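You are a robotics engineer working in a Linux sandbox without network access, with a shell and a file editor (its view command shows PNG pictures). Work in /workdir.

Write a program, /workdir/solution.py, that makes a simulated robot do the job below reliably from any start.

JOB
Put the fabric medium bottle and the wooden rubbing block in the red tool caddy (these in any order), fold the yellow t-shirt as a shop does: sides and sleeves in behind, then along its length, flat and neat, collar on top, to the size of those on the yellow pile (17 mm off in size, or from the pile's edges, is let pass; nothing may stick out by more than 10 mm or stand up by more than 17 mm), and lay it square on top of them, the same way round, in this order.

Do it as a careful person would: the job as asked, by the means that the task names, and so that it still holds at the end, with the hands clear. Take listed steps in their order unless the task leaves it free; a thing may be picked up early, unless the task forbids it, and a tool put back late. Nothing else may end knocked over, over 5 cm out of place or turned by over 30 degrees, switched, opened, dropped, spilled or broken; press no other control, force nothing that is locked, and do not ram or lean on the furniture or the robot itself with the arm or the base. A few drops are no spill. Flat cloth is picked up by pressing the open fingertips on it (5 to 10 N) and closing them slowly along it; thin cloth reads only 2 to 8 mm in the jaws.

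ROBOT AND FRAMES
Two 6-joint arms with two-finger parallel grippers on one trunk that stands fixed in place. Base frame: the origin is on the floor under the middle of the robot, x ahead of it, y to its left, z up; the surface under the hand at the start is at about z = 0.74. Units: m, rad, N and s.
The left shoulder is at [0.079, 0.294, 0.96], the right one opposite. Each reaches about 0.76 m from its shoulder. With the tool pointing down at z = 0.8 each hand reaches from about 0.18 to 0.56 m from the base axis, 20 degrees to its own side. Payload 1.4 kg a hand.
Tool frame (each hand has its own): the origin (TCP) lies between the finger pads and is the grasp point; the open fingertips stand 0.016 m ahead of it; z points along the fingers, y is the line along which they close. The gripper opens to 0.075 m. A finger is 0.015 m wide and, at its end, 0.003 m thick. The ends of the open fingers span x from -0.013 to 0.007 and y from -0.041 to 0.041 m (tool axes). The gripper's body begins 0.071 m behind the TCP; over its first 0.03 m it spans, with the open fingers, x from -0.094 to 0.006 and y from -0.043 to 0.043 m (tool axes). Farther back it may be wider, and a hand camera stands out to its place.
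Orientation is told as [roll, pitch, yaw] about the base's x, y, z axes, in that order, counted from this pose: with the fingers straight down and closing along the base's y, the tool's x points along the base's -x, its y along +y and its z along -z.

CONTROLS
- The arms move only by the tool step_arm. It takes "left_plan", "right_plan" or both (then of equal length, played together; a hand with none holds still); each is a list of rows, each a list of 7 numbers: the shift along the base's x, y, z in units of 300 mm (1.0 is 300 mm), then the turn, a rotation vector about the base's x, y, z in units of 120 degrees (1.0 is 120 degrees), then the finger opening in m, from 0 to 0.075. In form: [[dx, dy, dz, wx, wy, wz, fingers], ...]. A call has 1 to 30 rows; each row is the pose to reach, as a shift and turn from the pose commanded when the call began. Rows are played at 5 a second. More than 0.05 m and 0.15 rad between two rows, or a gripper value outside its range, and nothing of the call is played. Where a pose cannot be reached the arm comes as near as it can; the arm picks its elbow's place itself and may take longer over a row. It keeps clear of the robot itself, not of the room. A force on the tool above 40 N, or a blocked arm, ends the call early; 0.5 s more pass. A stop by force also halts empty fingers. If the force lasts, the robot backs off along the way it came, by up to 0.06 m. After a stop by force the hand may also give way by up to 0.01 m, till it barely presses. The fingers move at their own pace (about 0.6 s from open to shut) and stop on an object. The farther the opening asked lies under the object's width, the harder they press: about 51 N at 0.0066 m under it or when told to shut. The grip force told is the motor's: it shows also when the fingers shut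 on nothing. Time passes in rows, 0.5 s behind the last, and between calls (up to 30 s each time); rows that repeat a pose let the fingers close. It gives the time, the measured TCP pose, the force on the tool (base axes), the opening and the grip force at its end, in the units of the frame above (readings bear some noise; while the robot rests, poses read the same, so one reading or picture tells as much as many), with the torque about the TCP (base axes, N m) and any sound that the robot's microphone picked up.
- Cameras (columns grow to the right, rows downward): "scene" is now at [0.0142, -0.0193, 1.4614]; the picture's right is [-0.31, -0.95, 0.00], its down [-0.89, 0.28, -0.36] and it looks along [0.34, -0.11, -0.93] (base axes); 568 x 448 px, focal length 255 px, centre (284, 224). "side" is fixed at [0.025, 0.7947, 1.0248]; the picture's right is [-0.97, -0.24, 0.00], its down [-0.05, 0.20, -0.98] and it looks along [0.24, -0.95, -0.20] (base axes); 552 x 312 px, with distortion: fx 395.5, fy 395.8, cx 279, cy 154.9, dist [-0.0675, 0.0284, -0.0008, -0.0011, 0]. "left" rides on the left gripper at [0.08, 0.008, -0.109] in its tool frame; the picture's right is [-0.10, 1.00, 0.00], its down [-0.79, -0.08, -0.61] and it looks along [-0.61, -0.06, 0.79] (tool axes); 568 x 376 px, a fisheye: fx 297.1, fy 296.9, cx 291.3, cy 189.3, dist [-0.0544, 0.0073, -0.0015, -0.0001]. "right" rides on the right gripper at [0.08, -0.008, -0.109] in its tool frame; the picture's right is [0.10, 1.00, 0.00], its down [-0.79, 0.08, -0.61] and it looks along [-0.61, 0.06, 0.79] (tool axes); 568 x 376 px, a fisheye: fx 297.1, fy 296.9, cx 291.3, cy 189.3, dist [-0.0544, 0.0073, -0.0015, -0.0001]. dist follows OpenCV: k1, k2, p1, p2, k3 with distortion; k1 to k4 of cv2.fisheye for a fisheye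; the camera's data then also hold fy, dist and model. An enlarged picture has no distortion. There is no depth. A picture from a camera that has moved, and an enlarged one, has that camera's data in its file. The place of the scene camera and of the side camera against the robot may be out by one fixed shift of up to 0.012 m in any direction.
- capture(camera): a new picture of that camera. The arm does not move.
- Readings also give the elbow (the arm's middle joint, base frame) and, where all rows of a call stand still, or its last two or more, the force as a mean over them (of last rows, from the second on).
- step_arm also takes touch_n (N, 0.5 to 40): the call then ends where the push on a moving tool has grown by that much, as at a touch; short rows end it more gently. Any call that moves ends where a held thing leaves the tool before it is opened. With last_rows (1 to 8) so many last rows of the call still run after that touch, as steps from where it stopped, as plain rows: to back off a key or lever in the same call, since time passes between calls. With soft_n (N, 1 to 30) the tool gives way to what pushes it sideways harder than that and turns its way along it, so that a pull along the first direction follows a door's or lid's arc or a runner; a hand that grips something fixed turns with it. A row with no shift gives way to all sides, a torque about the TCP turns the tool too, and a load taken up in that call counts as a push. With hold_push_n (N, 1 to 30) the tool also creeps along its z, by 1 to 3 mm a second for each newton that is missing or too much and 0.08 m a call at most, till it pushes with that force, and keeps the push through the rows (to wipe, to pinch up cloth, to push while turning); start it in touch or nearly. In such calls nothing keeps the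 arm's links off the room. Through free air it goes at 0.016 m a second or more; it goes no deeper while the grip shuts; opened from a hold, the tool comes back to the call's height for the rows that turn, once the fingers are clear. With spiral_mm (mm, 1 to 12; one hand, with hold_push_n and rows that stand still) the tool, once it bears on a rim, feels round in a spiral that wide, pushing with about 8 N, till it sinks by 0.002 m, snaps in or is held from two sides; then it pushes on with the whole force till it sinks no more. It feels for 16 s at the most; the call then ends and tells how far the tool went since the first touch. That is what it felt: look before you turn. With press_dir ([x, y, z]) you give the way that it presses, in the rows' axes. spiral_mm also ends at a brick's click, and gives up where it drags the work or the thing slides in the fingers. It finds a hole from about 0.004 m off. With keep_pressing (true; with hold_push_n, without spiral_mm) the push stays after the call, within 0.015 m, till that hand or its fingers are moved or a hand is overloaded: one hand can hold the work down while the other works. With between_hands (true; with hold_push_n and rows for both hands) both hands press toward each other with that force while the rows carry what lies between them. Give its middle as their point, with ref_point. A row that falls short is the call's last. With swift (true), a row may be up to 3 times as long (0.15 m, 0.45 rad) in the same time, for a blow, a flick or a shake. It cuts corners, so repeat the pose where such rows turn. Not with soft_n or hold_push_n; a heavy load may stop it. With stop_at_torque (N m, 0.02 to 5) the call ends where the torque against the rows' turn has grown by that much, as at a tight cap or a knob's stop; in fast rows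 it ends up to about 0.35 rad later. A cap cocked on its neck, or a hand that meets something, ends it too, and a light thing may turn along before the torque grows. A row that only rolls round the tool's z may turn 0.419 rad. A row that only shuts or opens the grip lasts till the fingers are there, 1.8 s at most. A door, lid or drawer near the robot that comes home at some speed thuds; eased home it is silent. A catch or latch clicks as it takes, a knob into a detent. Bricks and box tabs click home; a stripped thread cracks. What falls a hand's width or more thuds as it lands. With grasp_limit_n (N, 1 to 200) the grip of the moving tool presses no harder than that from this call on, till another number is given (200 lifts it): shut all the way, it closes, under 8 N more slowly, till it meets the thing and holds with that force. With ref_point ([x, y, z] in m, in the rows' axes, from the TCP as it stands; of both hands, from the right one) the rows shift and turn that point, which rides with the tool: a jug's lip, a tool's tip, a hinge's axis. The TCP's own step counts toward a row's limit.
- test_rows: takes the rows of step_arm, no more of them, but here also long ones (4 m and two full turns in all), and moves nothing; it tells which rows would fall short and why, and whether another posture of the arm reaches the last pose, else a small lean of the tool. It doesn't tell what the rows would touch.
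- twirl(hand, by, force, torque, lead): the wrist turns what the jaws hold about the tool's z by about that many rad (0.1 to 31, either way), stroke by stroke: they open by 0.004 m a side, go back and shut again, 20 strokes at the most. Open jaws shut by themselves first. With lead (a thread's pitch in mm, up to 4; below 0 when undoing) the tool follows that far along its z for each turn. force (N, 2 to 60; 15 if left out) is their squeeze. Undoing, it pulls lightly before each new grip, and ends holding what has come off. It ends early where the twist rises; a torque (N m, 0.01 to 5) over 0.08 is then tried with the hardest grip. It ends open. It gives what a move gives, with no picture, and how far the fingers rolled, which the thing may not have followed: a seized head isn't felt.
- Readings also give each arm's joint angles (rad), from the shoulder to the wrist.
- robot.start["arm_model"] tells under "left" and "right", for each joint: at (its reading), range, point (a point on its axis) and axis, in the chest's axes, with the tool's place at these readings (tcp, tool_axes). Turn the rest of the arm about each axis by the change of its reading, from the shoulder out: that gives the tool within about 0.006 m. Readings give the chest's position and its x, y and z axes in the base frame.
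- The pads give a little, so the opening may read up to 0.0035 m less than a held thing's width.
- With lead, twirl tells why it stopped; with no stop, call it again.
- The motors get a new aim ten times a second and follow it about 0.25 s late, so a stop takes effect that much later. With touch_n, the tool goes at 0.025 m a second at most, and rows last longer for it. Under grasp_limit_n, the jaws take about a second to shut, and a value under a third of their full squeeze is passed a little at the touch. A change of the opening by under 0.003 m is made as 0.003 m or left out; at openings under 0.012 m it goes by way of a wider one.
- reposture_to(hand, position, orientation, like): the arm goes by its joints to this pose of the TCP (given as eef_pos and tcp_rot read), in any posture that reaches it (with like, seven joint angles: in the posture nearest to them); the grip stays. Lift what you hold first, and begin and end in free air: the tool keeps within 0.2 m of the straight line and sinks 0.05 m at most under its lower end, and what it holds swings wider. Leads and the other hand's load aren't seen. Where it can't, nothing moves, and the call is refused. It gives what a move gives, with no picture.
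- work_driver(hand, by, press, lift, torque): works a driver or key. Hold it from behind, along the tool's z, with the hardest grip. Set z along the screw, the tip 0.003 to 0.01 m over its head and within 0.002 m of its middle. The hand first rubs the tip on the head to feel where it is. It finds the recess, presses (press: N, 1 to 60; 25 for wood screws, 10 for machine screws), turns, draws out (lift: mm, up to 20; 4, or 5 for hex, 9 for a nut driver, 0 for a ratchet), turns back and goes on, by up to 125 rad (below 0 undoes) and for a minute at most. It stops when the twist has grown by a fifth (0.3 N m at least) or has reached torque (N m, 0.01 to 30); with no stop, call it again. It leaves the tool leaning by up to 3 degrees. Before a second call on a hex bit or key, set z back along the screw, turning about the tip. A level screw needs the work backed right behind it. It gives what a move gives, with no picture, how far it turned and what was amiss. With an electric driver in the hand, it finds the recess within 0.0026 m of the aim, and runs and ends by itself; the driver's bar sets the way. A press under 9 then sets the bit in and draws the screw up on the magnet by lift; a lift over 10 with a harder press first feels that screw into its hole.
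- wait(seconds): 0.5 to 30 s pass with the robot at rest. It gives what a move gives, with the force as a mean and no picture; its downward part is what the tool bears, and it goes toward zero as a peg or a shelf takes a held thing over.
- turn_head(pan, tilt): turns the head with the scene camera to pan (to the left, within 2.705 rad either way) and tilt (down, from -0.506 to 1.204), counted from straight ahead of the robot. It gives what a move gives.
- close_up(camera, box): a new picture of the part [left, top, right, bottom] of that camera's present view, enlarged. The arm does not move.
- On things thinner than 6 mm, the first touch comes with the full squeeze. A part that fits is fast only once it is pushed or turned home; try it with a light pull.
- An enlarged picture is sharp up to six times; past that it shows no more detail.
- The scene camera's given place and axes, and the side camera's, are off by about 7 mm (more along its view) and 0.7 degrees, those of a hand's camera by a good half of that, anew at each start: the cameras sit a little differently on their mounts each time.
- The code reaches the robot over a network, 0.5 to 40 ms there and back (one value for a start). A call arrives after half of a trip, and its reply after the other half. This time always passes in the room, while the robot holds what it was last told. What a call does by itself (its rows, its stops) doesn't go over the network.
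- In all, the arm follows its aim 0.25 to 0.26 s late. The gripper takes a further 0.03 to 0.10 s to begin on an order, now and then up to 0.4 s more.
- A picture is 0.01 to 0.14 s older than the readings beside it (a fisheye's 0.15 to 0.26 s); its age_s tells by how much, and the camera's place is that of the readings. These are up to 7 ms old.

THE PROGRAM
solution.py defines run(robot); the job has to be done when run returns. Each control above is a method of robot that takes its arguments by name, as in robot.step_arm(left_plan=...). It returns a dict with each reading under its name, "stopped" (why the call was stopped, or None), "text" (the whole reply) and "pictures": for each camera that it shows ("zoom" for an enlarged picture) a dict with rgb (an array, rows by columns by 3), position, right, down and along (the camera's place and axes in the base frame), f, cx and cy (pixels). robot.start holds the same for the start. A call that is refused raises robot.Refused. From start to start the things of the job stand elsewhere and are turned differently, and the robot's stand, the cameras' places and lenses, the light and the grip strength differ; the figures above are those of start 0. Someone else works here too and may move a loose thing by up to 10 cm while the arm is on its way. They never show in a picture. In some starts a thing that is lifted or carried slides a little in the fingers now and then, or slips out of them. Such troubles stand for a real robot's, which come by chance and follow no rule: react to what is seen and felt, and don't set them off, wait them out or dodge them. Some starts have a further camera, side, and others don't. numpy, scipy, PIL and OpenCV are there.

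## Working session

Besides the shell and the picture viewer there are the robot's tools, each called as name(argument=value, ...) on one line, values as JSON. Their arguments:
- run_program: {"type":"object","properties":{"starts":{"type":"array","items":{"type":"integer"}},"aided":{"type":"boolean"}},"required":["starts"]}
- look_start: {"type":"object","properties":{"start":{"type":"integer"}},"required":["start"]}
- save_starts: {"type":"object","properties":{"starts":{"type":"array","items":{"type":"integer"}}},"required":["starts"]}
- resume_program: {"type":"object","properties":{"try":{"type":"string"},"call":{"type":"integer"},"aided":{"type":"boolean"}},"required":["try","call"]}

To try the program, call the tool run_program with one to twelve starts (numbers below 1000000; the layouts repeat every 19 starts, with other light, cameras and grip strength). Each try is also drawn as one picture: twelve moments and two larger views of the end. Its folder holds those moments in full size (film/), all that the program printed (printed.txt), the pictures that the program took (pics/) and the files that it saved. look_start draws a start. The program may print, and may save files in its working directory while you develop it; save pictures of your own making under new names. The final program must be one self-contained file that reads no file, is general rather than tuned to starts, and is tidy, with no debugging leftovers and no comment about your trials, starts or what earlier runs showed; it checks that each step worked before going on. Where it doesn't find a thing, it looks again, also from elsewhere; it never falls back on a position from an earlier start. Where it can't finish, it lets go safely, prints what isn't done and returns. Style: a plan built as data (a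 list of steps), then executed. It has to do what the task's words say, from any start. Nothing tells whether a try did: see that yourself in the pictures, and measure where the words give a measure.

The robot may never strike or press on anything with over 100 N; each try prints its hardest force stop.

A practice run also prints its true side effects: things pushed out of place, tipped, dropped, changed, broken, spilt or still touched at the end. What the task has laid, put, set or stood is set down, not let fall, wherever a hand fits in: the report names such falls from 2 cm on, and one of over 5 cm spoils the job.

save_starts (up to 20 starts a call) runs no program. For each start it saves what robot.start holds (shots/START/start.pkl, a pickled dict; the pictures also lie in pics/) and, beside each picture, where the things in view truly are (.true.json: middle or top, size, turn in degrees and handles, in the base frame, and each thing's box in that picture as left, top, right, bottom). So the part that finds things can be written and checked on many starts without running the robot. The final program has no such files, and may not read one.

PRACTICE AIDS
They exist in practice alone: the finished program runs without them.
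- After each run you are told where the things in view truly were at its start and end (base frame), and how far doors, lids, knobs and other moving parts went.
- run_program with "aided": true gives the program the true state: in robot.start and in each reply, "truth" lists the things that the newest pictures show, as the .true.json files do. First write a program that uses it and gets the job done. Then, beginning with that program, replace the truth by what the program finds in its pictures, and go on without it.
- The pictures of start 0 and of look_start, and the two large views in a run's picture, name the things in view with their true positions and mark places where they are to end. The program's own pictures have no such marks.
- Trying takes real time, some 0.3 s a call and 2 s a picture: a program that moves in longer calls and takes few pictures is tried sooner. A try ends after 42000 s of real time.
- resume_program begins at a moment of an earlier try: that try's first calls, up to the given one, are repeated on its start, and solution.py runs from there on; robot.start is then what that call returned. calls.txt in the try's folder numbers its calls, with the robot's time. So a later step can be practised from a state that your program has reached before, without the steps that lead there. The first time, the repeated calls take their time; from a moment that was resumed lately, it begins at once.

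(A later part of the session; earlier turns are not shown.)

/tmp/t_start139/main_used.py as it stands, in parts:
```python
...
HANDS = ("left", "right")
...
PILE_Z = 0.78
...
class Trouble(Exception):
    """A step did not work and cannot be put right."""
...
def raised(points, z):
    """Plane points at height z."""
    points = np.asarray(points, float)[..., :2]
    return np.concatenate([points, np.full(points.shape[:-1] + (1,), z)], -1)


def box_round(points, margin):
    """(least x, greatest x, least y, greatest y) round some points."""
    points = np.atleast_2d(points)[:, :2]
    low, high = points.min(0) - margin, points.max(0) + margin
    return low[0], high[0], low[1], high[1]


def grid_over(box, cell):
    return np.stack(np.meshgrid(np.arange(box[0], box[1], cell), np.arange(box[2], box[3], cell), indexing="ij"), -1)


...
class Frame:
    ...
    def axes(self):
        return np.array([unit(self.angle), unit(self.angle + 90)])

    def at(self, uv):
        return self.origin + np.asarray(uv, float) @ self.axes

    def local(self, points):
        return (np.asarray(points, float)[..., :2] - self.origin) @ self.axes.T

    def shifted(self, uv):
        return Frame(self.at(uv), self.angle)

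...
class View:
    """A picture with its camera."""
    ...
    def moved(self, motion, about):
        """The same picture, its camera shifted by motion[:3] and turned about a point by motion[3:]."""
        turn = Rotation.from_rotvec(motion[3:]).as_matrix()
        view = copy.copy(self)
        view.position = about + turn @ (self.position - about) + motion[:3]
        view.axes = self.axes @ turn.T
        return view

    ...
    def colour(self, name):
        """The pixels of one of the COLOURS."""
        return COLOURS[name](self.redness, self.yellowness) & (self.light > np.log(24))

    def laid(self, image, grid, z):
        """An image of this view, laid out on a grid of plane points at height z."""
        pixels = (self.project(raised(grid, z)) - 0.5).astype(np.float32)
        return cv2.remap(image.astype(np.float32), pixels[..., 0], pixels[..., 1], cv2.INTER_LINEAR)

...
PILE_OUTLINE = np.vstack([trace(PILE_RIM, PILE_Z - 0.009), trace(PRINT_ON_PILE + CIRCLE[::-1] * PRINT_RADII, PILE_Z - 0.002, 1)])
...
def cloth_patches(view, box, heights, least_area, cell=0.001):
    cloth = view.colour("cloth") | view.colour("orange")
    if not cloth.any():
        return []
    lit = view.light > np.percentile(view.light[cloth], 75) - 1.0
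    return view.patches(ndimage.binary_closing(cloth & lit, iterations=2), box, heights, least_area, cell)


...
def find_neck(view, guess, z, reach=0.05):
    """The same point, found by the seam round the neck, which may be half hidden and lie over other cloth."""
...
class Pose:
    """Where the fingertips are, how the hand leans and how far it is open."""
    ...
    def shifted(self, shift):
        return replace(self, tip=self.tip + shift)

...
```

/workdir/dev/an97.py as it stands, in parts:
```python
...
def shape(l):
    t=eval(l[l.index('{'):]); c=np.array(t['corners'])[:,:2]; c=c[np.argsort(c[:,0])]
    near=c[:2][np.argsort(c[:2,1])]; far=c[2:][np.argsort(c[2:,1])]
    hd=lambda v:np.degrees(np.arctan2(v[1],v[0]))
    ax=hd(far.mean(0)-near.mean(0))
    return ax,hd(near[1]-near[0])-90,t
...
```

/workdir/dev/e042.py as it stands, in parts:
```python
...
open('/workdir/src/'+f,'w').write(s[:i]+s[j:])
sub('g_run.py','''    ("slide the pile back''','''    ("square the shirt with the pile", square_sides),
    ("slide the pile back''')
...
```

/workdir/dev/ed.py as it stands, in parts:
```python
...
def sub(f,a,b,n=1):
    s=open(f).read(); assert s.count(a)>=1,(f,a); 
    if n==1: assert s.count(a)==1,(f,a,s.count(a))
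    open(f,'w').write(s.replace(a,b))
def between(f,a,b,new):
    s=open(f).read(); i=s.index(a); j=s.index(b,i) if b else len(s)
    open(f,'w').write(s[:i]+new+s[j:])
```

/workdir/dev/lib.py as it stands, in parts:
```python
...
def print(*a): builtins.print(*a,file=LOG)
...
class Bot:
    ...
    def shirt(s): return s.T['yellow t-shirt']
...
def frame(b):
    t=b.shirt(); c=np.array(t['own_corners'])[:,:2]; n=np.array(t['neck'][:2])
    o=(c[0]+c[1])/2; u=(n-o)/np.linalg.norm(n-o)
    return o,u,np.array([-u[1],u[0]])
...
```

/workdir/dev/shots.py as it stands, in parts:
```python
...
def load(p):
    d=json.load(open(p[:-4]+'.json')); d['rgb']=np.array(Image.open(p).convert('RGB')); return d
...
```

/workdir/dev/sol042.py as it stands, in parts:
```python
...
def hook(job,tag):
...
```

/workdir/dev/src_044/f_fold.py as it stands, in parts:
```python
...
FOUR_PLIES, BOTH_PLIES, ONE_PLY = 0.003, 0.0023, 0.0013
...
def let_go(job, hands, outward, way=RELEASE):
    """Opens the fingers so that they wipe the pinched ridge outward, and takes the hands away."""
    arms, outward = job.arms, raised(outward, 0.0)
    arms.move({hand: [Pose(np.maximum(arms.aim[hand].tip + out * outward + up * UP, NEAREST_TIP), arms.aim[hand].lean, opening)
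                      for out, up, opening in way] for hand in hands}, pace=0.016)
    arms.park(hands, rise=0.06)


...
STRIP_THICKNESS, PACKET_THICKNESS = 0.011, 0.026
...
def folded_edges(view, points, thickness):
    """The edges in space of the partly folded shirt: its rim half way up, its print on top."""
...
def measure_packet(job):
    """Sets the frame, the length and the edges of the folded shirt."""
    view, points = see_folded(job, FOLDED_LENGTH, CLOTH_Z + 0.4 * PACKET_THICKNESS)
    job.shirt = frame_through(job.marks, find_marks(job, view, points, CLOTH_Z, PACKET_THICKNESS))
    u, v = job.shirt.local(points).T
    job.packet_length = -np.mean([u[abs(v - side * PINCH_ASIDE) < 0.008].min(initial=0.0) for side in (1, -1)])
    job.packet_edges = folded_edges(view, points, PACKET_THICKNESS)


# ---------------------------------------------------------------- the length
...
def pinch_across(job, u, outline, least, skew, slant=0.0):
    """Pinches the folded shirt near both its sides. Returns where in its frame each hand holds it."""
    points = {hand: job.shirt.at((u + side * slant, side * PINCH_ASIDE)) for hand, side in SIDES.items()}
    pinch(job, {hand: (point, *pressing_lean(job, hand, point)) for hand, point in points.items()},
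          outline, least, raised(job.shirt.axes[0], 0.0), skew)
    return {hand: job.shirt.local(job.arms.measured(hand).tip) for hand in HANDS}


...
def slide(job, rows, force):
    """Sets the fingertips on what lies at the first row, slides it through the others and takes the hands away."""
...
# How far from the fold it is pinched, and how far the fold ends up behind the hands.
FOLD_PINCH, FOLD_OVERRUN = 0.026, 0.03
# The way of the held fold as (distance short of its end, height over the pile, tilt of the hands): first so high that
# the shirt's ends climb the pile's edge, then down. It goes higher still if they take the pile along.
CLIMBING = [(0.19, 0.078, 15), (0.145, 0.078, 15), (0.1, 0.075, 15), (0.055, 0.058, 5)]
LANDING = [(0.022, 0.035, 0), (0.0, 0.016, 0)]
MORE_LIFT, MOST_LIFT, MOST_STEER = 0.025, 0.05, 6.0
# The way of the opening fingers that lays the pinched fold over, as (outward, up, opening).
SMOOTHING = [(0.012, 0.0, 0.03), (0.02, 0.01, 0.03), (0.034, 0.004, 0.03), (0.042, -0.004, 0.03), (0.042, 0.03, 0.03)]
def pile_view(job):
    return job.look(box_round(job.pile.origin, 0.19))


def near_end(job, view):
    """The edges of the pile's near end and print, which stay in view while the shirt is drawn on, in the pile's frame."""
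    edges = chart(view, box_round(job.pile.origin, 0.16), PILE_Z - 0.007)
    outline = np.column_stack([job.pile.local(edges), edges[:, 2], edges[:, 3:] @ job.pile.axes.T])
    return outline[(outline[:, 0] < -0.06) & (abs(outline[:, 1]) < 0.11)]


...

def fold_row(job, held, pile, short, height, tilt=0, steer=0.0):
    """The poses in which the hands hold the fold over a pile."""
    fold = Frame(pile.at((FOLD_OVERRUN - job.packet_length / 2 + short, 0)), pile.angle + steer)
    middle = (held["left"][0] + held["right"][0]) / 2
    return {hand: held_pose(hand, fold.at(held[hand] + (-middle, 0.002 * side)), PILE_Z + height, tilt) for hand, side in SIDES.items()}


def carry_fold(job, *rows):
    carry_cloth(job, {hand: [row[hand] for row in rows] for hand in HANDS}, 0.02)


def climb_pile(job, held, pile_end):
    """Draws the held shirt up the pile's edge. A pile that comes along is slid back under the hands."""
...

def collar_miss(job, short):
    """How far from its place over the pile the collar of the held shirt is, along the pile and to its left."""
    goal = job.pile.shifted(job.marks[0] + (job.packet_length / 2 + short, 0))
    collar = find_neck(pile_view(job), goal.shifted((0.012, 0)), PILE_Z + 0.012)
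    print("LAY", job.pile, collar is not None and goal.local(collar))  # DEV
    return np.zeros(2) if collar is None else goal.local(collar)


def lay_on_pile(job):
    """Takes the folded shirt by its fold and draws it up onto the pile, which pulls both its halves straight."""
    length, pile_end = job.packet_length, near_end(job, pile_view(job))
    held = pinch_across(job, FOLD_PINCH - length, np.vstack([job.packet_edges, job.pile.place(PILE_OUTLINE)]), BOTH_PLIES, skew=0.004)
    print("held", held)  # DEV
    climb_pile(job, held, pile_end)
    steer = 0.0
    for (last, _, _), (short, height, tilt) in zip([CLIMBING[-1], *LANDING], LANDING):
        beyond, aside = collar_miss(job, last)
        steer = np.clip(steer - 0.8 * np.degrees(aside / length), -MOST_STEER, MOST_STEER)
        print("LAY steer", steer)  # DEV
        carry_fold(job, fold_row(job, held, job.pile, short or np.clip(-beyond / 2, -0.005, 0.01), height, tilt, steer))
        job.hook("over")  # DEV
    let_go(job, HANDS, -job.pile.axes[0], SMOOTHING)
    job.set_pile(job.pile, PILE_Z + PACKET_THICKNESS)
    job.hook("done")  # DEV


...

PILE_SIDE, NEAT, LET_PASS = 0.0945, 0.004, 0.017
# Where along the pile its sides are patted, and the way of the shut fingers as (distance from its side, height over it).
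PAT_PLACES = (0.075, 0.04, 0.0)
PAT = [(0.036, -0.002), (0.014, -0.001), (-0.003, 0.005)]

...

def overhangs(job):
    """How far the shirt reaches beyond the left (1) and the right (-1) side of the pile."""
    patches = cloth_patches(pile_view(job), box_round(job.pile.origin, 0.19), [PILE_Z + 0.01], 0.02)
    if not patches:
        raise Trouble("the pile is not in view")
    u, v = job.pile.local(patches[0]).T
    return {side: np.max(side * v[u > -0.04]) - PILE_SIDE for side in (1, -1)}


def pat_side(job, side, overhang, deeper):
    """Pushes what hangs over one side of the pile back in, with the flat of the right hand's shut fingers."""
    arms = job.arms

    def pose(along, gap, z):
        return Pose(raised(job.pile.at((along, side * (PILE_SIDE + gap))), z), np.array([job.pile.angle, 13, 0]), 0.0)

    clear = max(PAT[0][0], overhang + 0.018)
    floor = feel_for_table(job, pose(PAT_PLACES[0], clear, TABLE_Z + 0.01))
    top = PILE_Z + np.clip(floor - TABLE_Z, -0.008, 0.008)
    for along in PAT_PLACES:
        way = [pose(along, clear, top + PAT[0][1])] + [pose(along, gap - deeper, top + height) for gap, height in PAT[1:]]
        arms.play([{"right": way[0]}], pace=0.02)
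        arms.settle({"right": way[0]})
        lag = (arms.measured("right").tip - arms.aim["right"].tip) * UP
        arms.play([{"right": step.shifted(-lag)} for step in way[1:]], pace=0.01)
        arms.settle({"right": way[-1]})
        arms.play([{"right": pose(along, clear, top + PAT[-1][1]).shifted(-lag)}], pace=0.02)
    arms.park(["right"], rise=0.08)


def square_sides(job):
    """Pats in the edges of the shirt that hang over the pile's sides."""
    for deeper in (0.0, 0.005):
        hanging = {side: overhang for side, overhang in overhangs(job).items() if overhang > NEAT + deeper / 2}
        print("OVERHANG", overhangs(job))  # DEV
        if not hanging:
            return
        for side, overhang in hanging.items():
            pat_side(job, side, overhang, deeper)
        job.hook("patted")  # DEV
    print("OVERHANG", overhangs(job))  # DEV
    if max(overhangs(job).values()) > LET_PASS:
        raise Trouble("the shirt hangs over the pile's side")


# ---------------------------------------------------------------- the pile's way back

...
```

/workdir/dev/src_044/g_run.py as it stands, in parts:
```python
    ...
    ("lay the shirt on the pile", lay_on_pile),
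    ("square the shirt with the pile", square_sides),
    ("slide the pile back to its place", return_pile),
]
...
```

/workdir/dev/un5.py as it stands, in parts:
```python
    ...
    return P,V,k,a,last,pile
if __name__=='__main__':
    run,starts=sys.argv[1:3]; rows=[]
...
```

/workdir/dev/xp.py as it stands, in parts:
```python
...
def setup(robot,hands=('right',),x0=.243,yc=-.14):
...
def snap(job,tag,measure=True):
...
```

View /workdir/dev/t.png

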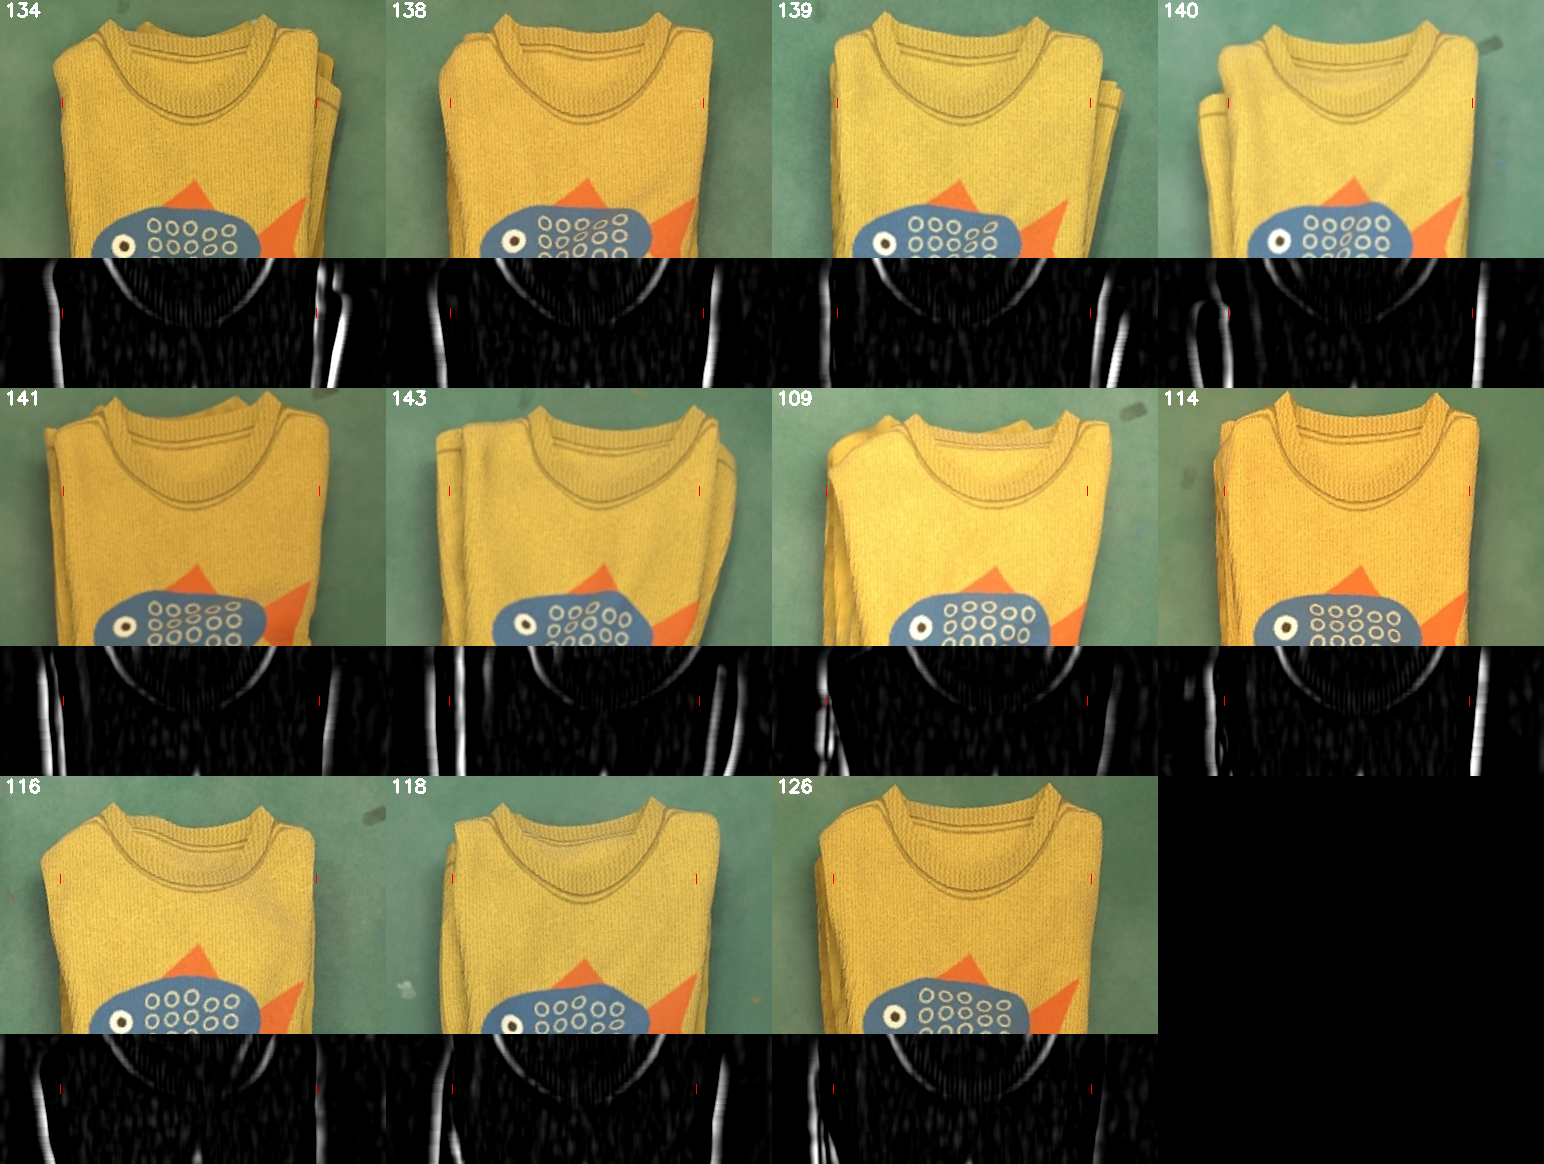

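```bash
cd /workdir/dev; diff src_043/f_fold.py src_044/f_fold.py | head -70; cat > un8.py <<'EOF'
from un5 import *
import pickle
def rims(view,pile):
    cell=.001
    uv=grid_over((-0.04,0.11,0.06,0.135),cell)
    cloth=ndimage.binary_closing(view.colour("cloth")|view.colour("orange"),iterations=2)
    found={}
    for side in (1,-1):
        grid=pile.at(uv*(1,side))
        covered=ndimage.binary_opening(view.laid(cloth,grid,PILE_Z+.012)>.5,iterations=2,border_value=1)
        light=cv2.GaussianBlur(view.laid(view.light,grid,PILE_Z+.012),(0,0),sigmaX=.7,sigmaY=3)
        steps=np.maximum(np.minimum(cv2.morphologyEx(light,cv2.MORPH_BLACKHAT,np.ones((1,9)))/.05,1),~covered)
        rows=np.arange(35,112,2); best=None
        for end in range(10,75):
            sc=[(steps[rows,np.clip(np.round(end+sl*(rows-rows[-1])).astype(int),0,74)].mean(),sl) for sl in np.arange(-.1,.31,.025)]
            if max(sc)[0]>.75: best=(end,*max(sc)); break
        end,s,sl=best; found[side]=(.06+cell*max(end,end-sl*76),uv[covered][:,1].max(),end,sl,s)
    return found
if __name__=='__main__':
  C=pickle.load(open('un6.pkl','rb')); cells=[]
  for c in C:
    v=View(load(c['laid'][0])); v=v.moved(c['err'],v.position); f=c['pile']; rgb=load(c['laid'][0])['rgb']; cell=.0007
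    r=rims(v,f); print(c['s'],{k:np.round(np.array(x[:2])*1000).tolist()+[round(x[4],2)] for k,x in r.items()},'marks v',round(c['marks'][0,1]*1000))
    grid=f.at(grid_over((-.06,.13,-.135,.135),cell)); im=np.dstack([v.laid(rgb[...,j],grid,.792) for j in range(3)]).astype(np.uint8)
    for sd,(t,al,end,sl,s) in r.items():
        for u in np.arange(-.005,.072,.005): cv2.circle(im,(int((sd*(.06+end/1000+sl*(u-.071))+.135)/cell),int((u+.06)/cell)),1,(255,0,0),-1)
        im[60:200:4,int((sd*al+.135)/cell)%im.shape[1]]=(0,0,255)
    im=np.ascontiguousarray(im[::-1,::-1]); cv2.putText(im,c['s'],(4,16),0,.6,(255,255,255),2); cells.append(im)
  cells+=[cells[0]*0]*(-len(cells)%4)
  Image.fromarray(np.vstack([np.hstack(cells[k:k+4]) for k in range(0,len(cells),4)])).save('/workdir/dev/t.png')
EOF
python3 un8.py
```

```text
88c88
< HEM_POINT, SHOULDER_POINT, SIDE_POINT = np.array([(0.028, 0.083), (0.392, 0.095), (0.13, 0.135)])
---
> HEM_POINT, SHOULDER_POINT, SIDE_POINT = np.array([(0.028, 0.085), (0.392, 0.095), (0.13, 0.135)])
90c90
< HEM_RANGE, STRIP_ANGLE, STRIP_Y = (0.26, 0.303), -4.0, -0.036
---
> HEM_RANGE, STRIP_ANGLE, STRIP_Y = (0.26, 0.303), -4.8, -0.032
94,97c94,99
< ZIGZAGS = {"left": [(-0.088, 0.35)] * 4 + [(-0.008, 0.311), (0.122, 0.231), (0.221, 0.153),
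<                                             (0.182, 0.153), (0.09, 0.049), (0.058, 0.025), (RIDGE, 0.012)],
<            "right": [(-0.054, 0.356)] * 4 + [(0.031, 0.317), (0.164, 0.237), (0.262, 0.173),
<                                              (0.223, 0.173), (0.102, 0.056), (0.06, 0.026), (RIDGE, 0.012)]}
---
> ZIGZAGS = {"left": [(-0.07, 0.35)] * 4 + [(0.014, 0.311), (0.144, 0.231), (0.231, 0.163),
>                                            (0.192, 0.163), (0.095, 0.052), (0.06, 0.026), (RIDGE, 0.012)],
>            "right": [(-0.052, 0.357)] * 4 + [(0.033, 0.318), (0.166, 0.238), (0.263, 0.174),
>                                              (0.224, 0.174), (0.103, 0.056), (0.06, 0.026), (RIDGE, 0.012)]}
> # A hem that is laid right at the table's edge comes out wider, unless the hand goes this much lower.
> EDGE_DIP = 0.008
170c172,173
<         droop = DROOP * max(start.origin[0] + places[0] - DROOP_FROM, 0.0)
---
>         lift = DROOP * max(start.origin[0] + places[0] - DROOP_FROM, 0.0)
>         lift -= EDGE_DIP * (hand == "left" and crease.origin[0] < job.table_edge + 0.013)
172c175
<         ways[hand] += [Pose(raised(start.at((u, -aside)), CLOTH_Z + height + droop * (height > 0.1)), lean, 0.0)
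---
>         ways[hand] += [Pose(raised(start.at((u, -aside)), CLOTH_Z + height + lift * (height > 0.1)), lean, 0.0)
269c272
< NEAREST_FOLD, FOLD_TRAVEL, FOLD_ADVANCE = 0.262, 0.275, (0.03, 0.08)
---
> NEAREST_FOLD, FARTHEST_FOLD, FOLD_ADVANCE = 0.262, 0.595, 0.072
300c303
<     farthest = np.clip(nearest + FOLD_TRAVEL, *FOLD_ADVANCE)
---
>     farthest = min(FARTHEST_FOLD - fold.origin[0], FOLD_ADVANCE)
577a581,582
> # How far the right wrist turns the hand's yaw past the heading of its arm.
> WRIST_TURN = 120
582c587
<     pose = Pose(raised(pile.at((along, PUSH_ASIDE)), TABLE_Z + 0.01), np.array([90 + pile.angle, pitch, 0]), 0.075)
---
>     pose = Pose(raised(pile.at((along, PUSH_ASIDE)), TABLE_Z + 0.01), np.array([job.square_yaw + pile.angle, pitch, 0]), 0.075)
592c597
< def steering(pile, goal):
---
> def steering(job, goal):
595c600
<     A pushed pile goes square to the two fingertips, so it is steered like a cart.
---
>     A pushed pile goes square to the two fingertips, so it is steered like a cart, as far as the wrist turns.
597,602c602,611
<     aside, distance = pile.local(goal.origin) * (1, -1)
<     count = int(np.ceil(distance / LONGEST_STROKE))
<     length, slack = distance / count, np.array([0.012, 8.0])
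<     effects = length * np.column_stack([np.radians((np.arange(count, 0, -1) - 0.5) * length), np.ones(count)]) / slack
<     turns = np.linalg.solve(effects @ effects.T + np.eye(count) / SHARPEST_TURN ** 2, effects @ ([aside, goal.angle - pile.angle] / slack))
<     return length, np.clip(turns[0], -SHARPEST_TURN, SHARPEST_TURN)
---
>     distance = job.pile.origin[1] - goal.origin[1]
>     count = min(int(np.ceil(distance / LONGEST_STROKE)), 4)
>     turns = np.array(list(itertools.product(np.linspace(-1, 1, 15), repeat=count)))
>     x, angle, step = job.pile.origin[0], job.pile.angle, distance / count / 8
>     for k in range(8 * count):
>         reach = x + 1j * (job.pile.origin[1] - (k + 1) * step + PUSH_ASIDE) - complex(*SHOULDERS["right"][:2])
>         angle = np.minimum(angle + SHARPEST_TURN * turns[:, k // 8] * step, np.angle(reach, deg=True) + WRIST_TURN - job.square_yaw)
>         x = x + step * np.tan(np.radians(angle))
>     costs = np.square((x - goal.origin[0]) / 0.008) + np.square((angle - goal.angle) / 10) + np.square(turns).sum(1)
>     return -job.pile.local(goal.origin)[1] / count, SHARPEST_TURN * turns[costs.argmin(), 0]
134 {1: [98.0, 135.0, np.float32(0.77)], -1: [90.0, 135.0, np.float32(0.76)]} marks v 3
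138 {1: [104.0, 135.0, np.float32(0.77)], -1: [99.0, 135.0, np.float32(0.79)]} marks v -3
139 {1: [98.0, 135.0, np.float32(0.78)], -1: [98.0, 135.0, np.float32(0.79)]} marks v 4
140 {1: [87.0, 135.0, np.float32(0.75)], -1: [96.0, 135.0, np.float32(0.79)]} marks v 1
141 {1: [88.0, 135.0, np.float32(0.78)], -1: [114.0, 135.0, np.float32(0.82)]} marks v 2
143 {1: [83.0, 135.0, np.float32(0.8)], -1: [96.0, 135.0, np.float32(0.84)]} marks v -22
109 {1: [99.0, 135.0, np.float32(0.82)], -1: [111.0, 135.0, np.float32(0.79)]} marks v -21
114 {1: [99.0, 135.0, np.float32(0.82)], -1: [98.0, 135.0, np.float32(0.79)]} marks v -6
116 {1: [111.0, 135.0, np.float32(0.77)], -1: [92.0, 135.0, np.float32(0.82)]} marks v -2
118 {1: [108.0, 135.0, np.float32(0.9)], -1: [95.0, 135.0, np.float32(0.77)]} marks v -1
126 {1: [100.0, 135.0, np.float32(0.82)], -1: [113.0, 135.0, np.float32(0.79)]} marks v -4
```

View /workdir/dev/t.png

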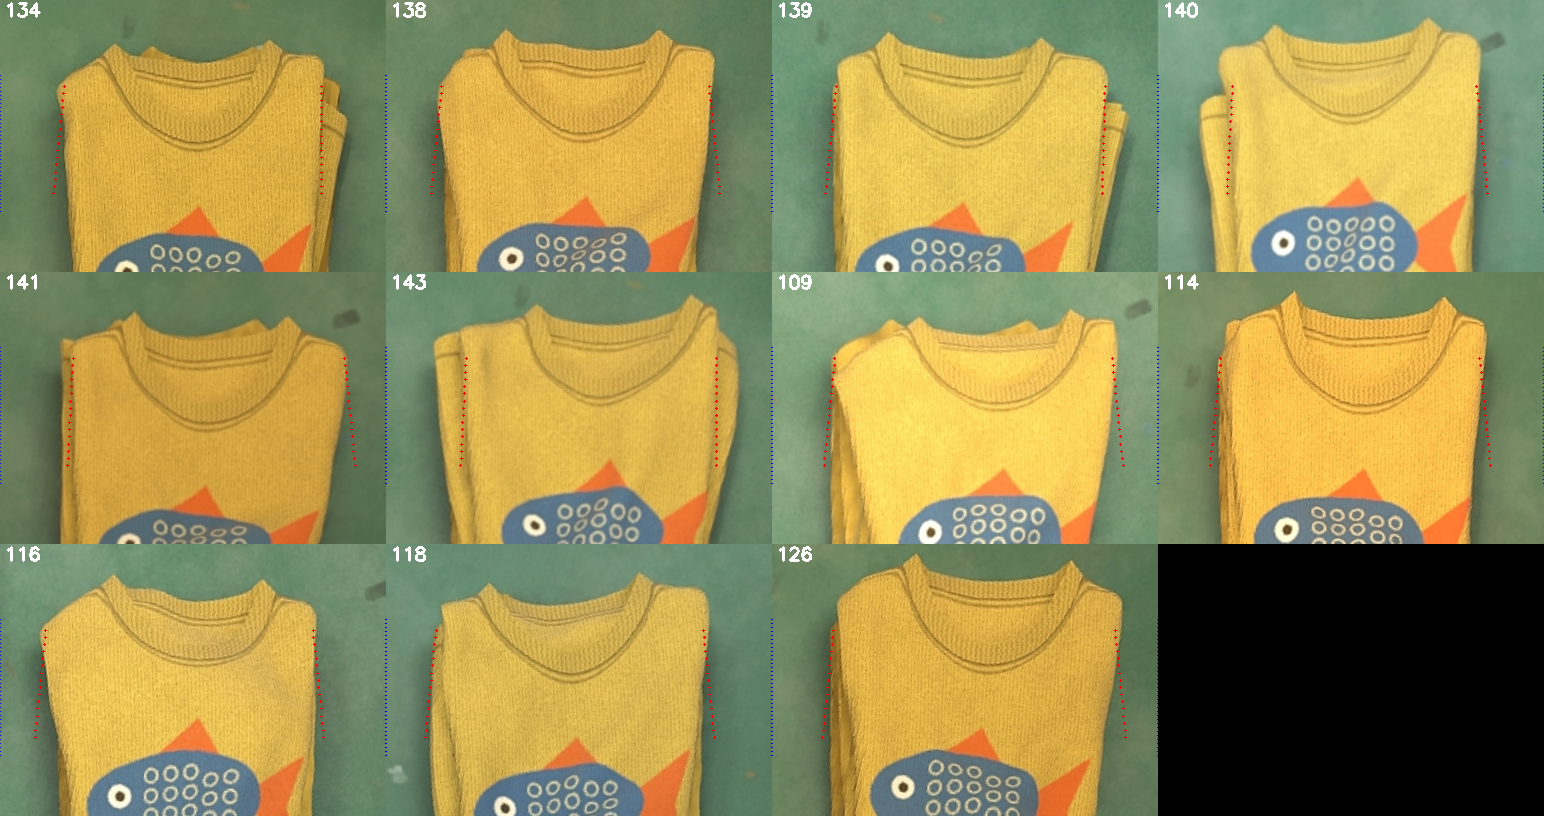

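```bash
cd /workdir; sed -n 1,60p src/e_job.py; cat > dev/e045.py <<'EOF'
from ed import *
f='f_fold.py'
sub(f,'''    """Sets the frame, the length and the edges of the folded shirt."""''','''    """Sets the frame, the length and the edges of the folded shirt, and how far to the left both its halves lie together."""''')
sub(f,'''    job.packet_edges = folded_edges(view, points, PACKET_THICKNESS)
''','''    job.packet_edges = folded_edges(view, points, PACKET_THICKNESS)
    job.packet_aside = (v[u > -0.15].max() + v[u > -0.15].min()) / 2
''')
sub(f,'FOLD_PINCH, FOLD_OVERRUN = 0.026, 0.03\n','FOLD_PINCH, FOLD_OVERRUN = 0.026, 0.035\n')
sub(f,'''def fold_row(job, held, pile, short, height, tilt=0, steer=0.0):''','''def fold_row(job, held, pile, short, height, tilt=0):''')
sub(f,'''pile.angle + steer)''','''pile.angle + job.steer)''')
between(f,'def collar_miss(job, short):','    let_go(job, HANDS, -job.pile.axes[0], SMOOTHING)','''def collar_miss(job, place):
    """How far the collar of the held shirt is from a place in the pile's frame."""
    goal = job.pile.shifted(job.marks[0] + place)
    collar = find_neck(pile_view(job), goal.shifted((0.012, 0)), PILE_Z + 0.012)
    print("LAY", job.pile, collar is not None and goal.local(collar))  # DEV
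    return np.zeros(2) if collar is None else goal.local(collar)


def lay_on_pile(job):
    """Takes the folded shirt by its fold and draws it up onto the pile, which pulls both its halves straight.

    Where the halves lie askew it is the lower one that is steered square, since the upper one can be wiped over it.
    """
    length, pile_end = job.packet_length, near_end(job, pile_view(job))
    held = pinch_across(job, FOLD_PINCH - length, np.vstack([job.packet_edges, job.pile.place(PILE_OUTLINE)]), BOTH_PLIES, skew=0.004)
    wanted = np.clip(-1.7 * job.packet_aside, -0.016, 0.016)
    job.steer = np.degrees(wanted / length)
    print("held", held, "wanted", wanted)  # DEV
    climb_pile(job, held, pile_end)
    for (last, _, _), (short, height, tilt) in zip([CLIMBING[-1], *LANDING], LANDING):
        beyond, aside = collar_miss(job, (length / 2 + last, wanted))
        job.steer = np.clip(job.steer - 0.8 * np.degrees(aside / length), -MOST_STEER, MOST_STEER)
        print("LAY steer", job.steer)  # DEV
        carry_fold(job, fold_row(job, held, job.pile, short or np.clip(-beyond / 2, -0.005, 0.01), height, tilt))
        job.hook("over")  # DEV
''')
sub(f,'MORE_LIFT, MOST_LIFT, MOST_STEER = 0.025, 0.05, 6.0','MORE_LIFT, MOST_LIFT, MOST_STEER = 0.025, 0.05, 7.0')
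sub(f,'''PILE_SIDE, NEAT, LET_PASS = 0.0945, 0.004, 0.017
''','''PILE_SIDE, NEAT, LET_PASS = 0.0945, 0.004, 0.017
# Where along the pile the top half is wiped, how far inside its edge that begins, and the least and greatest stroke.
WIPE_PLACE, WIPE_INSIDE, WIPE_STROKES = 0.04, 0.034, (0.008, 0.022)
''')
between(f,'def overhangs(job):','def pat_side(','''def overhangs(job, view):
    """How far the cloth reaches beyond the left (1) and the right (-1) side of the pile."""
    patches = cloth_patches(view, box_round(job.pile.origin, 0.19), [PILE_Z + 0.01], 0.02)
    if not patches:
        raise Trouble("the pile is not in view")
    u, v = job.pile.local(patches[0]).T
    return {side: np.max(side * v[u > -0.04]) - PILE_SIDE for side in (1, -1)}


def top_overhang(job, view, side):
    """The same for the top half's shoulder alone, which ends at the first straight line of shadow or with the cloth."""
    grid = job.pile.at(grid_over((-0.005, 0.072, 0.06, 0.14), 0.001) * (1, side))
    light, cloth = (view.laid(image, grid, PILE_Z + 0.012) for image in (view.light, view.colour("cloth") | view.colour("orange")))
    shadows = cv2.morphologyEx(cv2.GaussianBlur(light, (0, 0), 0.7, sigmaY=3), cv2.MORPH_BLACKHAT, np.ones((1, 9)))
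    ends = np.where(cloth > 0.5, np.minimum(shadows / 0.05, 1), 1)
    lines = [cv2.warpAffine(ends, np.array([[1, -slope, slope * len(ends)], [0, 1, 0]]), ends.shape[::-1]).mean(0)
             for slope in np.arange(0, 0.3, 0.025)]
    return 0.062 + 0.001 * np.argmax(np.max(lines, 0) > 0.75) - PILE_SIDE


def wipe_top_half(job):
    """Wipes the top half sideways, with the right hand's shut fingertips, over what shows from under it."""
    for force in (2, 3, 4):
        view = pile_view(job)
        hanging, tops = overhangs(job, view), {side: top_overhang(job, view, side) for side in (1, -1)}
        # What does not hang over may be the pile itself, and counts half.
        showing = {side: (hanging[side] - tops[side]) * (1 if hanging[side] > NEAT else 0.5) for side in tops}
        side = max(showing, key=showing.get)
        stroke = 1.3 * (min(hanging[side], 0.011) - tops[side] - max(showing[-side], 0.0))
        print("WIPE", hanging, tops, side, stroke)  # DEV
        if stroke < WIPE_STROKES[0]:
            return
        places = PILE_SIDE + tops[side] - WIPE_INSIDE + np.linspace(0, min(stroke, WIPE_STROKES[1]), 3)
        slide(job, [{"right": Pose(raised(job.pile.at((WIPE_PLACE, side * place)), PILE_Z + 0.02), np.array([job.pile.angle, 13, 0]), 0.0)}
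                    for place in places], force)
        job.hook("wiped")  # DEV


''')
between(f,'def square_sides(job):','# ---------------------------------------------------------------- the pile\'s way back','''def pat_sides(job):
    """Pats in the edges of the shirt that hang over the pile's sides."""
    for deeper in (0.0, 0.005):
        hanging = {side: overhang for side, overhang in overhangs(job, pile_view(job)).items() if overhang > 2 * NEAT}
        print("OVERHANG", hanging)  # DEV
        if not hanging:
            return
        for side, overhang in hanging.items():
            pat_side(job, side, overhang, deeper)
        job.hook("patted")  # DEV
    if max(overhangs(job, pile_view(job)).values()) > LET_PASS:
        raise Trouble("the shirt hangs over the pile's side")


''')
sub('g_run.py','''    ("square the shirt with the pile", square_sides),
''','''    ("wipe the shirt's top half over the lower one", wipe_top_half),
    ("pat its sides square with the pile", pat_sides),
''')
EOF
cat dev/ed.py
```

```text
# ---------------------------------------------------------------- the job

class Job:
    """The robot, and what is known of the table."""

    def __init__(self, robot):
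        self.robot = robot
        self.arms = Arms(robot)
        self.overview = None
        self.scene_error = np.zeros(6)
        self.camera_shifts = {hand: [] for hand in HANDS}
        self.table_edge = None
        self.shirt = None
        self.marks = None
        self.packet_length = None
        self.packet_edges = None
        self.pile = None
        self.pile_top = None
        self.pile_home = None
        self.square_yaw = 92.0  # The yaw at which the right hand pushes the pile's side squarely.
        self.caddy = None
        self.things = {}

    def scene_view(self, picture):
        view = View(picture)
        return view.moved(self.scene_error, view.position)

    def look_round(self):
        self.overview = self.scene_view(self.robot.capture(camera="scene")["pictures"]["scene"])
        return self.overview

    def look(self, box):
        """An enlarged scene picture of a box on the table."""
        corners = [(x, y, z) for x in box[:2] for y in box[2:] for z in (TABLE_Z, TABLE_Z + 0.1)]
        pixels = np.clip(self.overview.project(corners), 0, self.overview.light.shape[::-1]).astype(int)
        reply = self.robot.close_up(camera="scene", box=[*pixels.min(0).tolist(), *pixels.max(0).tolist()])
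        return self.scene_view(reply["pictures"]["zoom"])

    def sight(self, hand, outline):
        """Learns where a hand truly is from how its camera sees a known outline. Returns its view."""
        view, pose = View(self.robot.capture(camera=hand)["pictures"][hand]), self.arms.read(hand)
        axes, shifts = attitude(pose.lean), self.camera_shifts[hand]
        if pose.opening > 0.04 and self.arms.aim[hand].opening > 0.04 and pose.tip[2] > CLOTH_Z + 0.04:
            fingertips = pose.tip + [(0.01, side * (pose.opening / 2 + 0.0015), 0) for side in (1, -1)] @ axes.T
            shift = camera_shift(view, fingertips)
            shifts += [] if shift is None else [shift @ axes]
        view.position = view.position + axes @ np.median(shifts or [np.zeros(3)], 0)
        return self.arms.calibrate(hand, view, outline)

    def approach(self, goals):
        """Brings the hands in from above and from the left, which takes up the play in the joints alike each time."""
        self.arms.move({hand: [goal.shifted(raised(0.028 * unit(heading(goal.tip - SHOULDERS[hand]) + 90), 0.02)), goal]
                        for hand, goal in goals.items()})

    def home_in(self, goals, outline):
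        """Brings the hands to their goals, looks, and returns how far each trails its command."""
        self.approach(goals)
        for hand in goals:
            self.sight(hand, outline)
import re
def sub(f,a,b,n=1):
    s=open(f).read(); assert s.count(a)>=1,(f,a); 
    if n==1: assert s.count(a)==1,(f,a,s.count(a))
    open(f,'w').write(s.replace(a,b))
def between(f,a,b,new):
    s=open(f).read(); i=s.index(a); j=s.index(b,i) if b else len(s)
    open(f,'w').write(s[:i]+new+s[j:])
```

```bash
cd /workdir; cat >> dev/e045.py <<'EOF'
sub('e_job.py','''        self.packet_edges = None
''','''        self.packet_edges = None
        self.packet_aside = None
        self.steer = 0.0  # How the held fold is turned against the pile.
''')
EOF
cd src && PYTHONPATH=/workdir/dev python3 ../dev/e045.py && cd .. && sh dev/build.sh; grep -n "hook" src/e_job.py dev/harness.py | head; cd dev; cat > un9.py <<'EOF'
from un5 import *
import pickle
for c in pickle.load(open('un6.pkl','rb')):
    v=View(load(c['laid'][0])); v=v.moved(c['err'],v.position); job=types.SimpleNamespace(pile=c['pile'])
    hanging,tops=overhangs(job,v),{s:top_overhang(job,v,s) for s in (1,-1)}
    showing = {side: (hanging[side] - tops[side]) * (1 if hanging[side] > NEAT else 0.5) for side in tops}
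    side = max(showing, key=showing.get)
    stroke = 1.3 * (min(hanging[side], 0.011) - tops[side] - max(showing[-side], 0.0))
    print(c['s'],'hang',[round(x*1000) for x in hanging.values()],'tops',[round(x*1000) for x in tops.values()],side,round(stroke*1000))
EOF
python3 un9.py; cat > ../solution.py <<'EOF'
import sys; sys.path.insert(0,'/workdir/dev')
from xp import *
def run(robot):
    job=setup(robot); snap(job,'laid'); job.hook=lambda tag:snap(job,tag)
    wipe_top_half(job); pat_sides(job)
EOF
```

```text
134 hang [0, 13] tops [-1, -3] -1 18
138 hang [3, 1] tops [6, 1] -1 0
139 hang [-2, 20] tops [-1, 6] -1 7
140 hang [11, -4] tops [-9, -3] 1 25
141 hang [-2, 13] tops [-8, 14] 1 7
143 hang [6, 18] tops [-12, 4] 1 6
109 hang [-1, 12] tops [1, 12] -1 -2
114 hang [-2, 1] tops [1, -1] -1 1
116 hang [12, -8] tops [12, -7] 1 -2
118 hang [9, -4] tops [11, -4] -1 0
126 hang [0, 16] tops [2, 14] -1 -5
```

```bash
cd /workdir; sed -i 's/min(hanging\[side\], 0.011)/min(hanging[side], LET_PASS - 0.003)/' src/f_fold.py; sh dev/build.sh; grep -n "LET_PASS - " main.py
```

```text
1583:        stroke = 1.3 * (min(hanging[side], LET_PASS - 0.003) - tops[side] - max(showing[-side], 0.0))
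```

resume_program(try="044_start139", call=247, aided=true)

```text
start 139: the program ran to its end; ended at 394 s after 119 calls; force stops 0; side effects: tee pile was pushed out of place; picture: runs/050_start139/film.png
truly, at the start (base frame, m): fabric medium bottle middle [0.325, 0.129, 0.79], turned -53.0 degrees; tool caddy top [0.398, 0.245, 0.744], turned -90.0 degrees; wooden rubbing block middle [0.465, 0.129, 0.757], turned -59.0 degrees; yellow t-shirt middle [0.474, -0.14, 0.742], its own corners (two of the hem, then the upper outer ends) [[0.243, 0.027, 0.742], [0.243, -0.306, 0.742], [0.589, -0.392, 0.743], [0.589, 0.112, 0.743]], the middle of its top edge [0.677, -0.14, 0.742], 100% lying open; red tool caddy middle [0.398, 0.245, 0.76], turned -90.0 degrees
truly, at the end (base frame, m): fabric medium bottle middle [0.353, 0.263, 0.794], turned -10.0 degrees; tool caddy top [0.398, 0.245, 0.744], turned -90.0 degrees; wooden rubbing block middle [0.44, 0.242, 0.761], turned -80.0 degrees; yellow t-shirt middle [0.336, -0.104, 0.793], its own corners (two of the hem, then the upper outer ends) [[0.442, -0.074, 0.791], [0.424, -0.151, 0.79], [0.377, -0.044, 0.791], [0.373, -0.165, 0.802]], the middle of its top edge [0.448, -0.097, 0.788], 27% lying open; red tool caddy middle [0.398, 0.245, 0.76], turned -90.0 degrees
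laid: u -122 107 v -114 92 top 0.816 mid [0.335, -0.103, 0.793] neck [0.447, -0.1] hem [[0.444, -0.079], [0.422, -0.154]] pile [0.357, -0.099, 0.771]
wiped: u -122 106 v -114 92 top 0.816 mid [0.335, -0.103, 0.793] neck [0.447, -0.1] hem [[0.444, -0.079], [0.422, -0.154]] pile [0.357, -0.099, 0.771]
wiped: u -122 106 v -114 92 top 0.816 mid [0.335, -0.103, 0.793] neck [0.447, -0.1] hem [[0.444, -0.08], [0.422, -0.154]] pile [0.357, -0.099, 0.771]
wiped: u -119 109 v -117 92 top 0.814 mid [0.337, -0.106, 0.792] neck [0.449, -0.106] hem [[0.445, -0.083], [0.423, -0.159]] pile [0.357, -0.099, 0.771]
patted: u -119 108 v -110 92 top 0.818 mid [0.337, -0.106, 0.793] neck [0.449, -0.104] hem [[0.445, -0.082], [0.422, -0.157]] pile [0.357, -0.099, 0.771]
patted: u -123 104 v -102 98 top 0.82 mid [0.336, -0.104, 0.793] neck [0.448, -0.097] hem [[0.442, -0.074], [0.424, -0.151]] pile [0.356, -0.096, 0.771]
```

```bash
cd /workdir; cp dev/sol044_final.py solution.py; ls runs | tail -1
```

```text
050_start139
```

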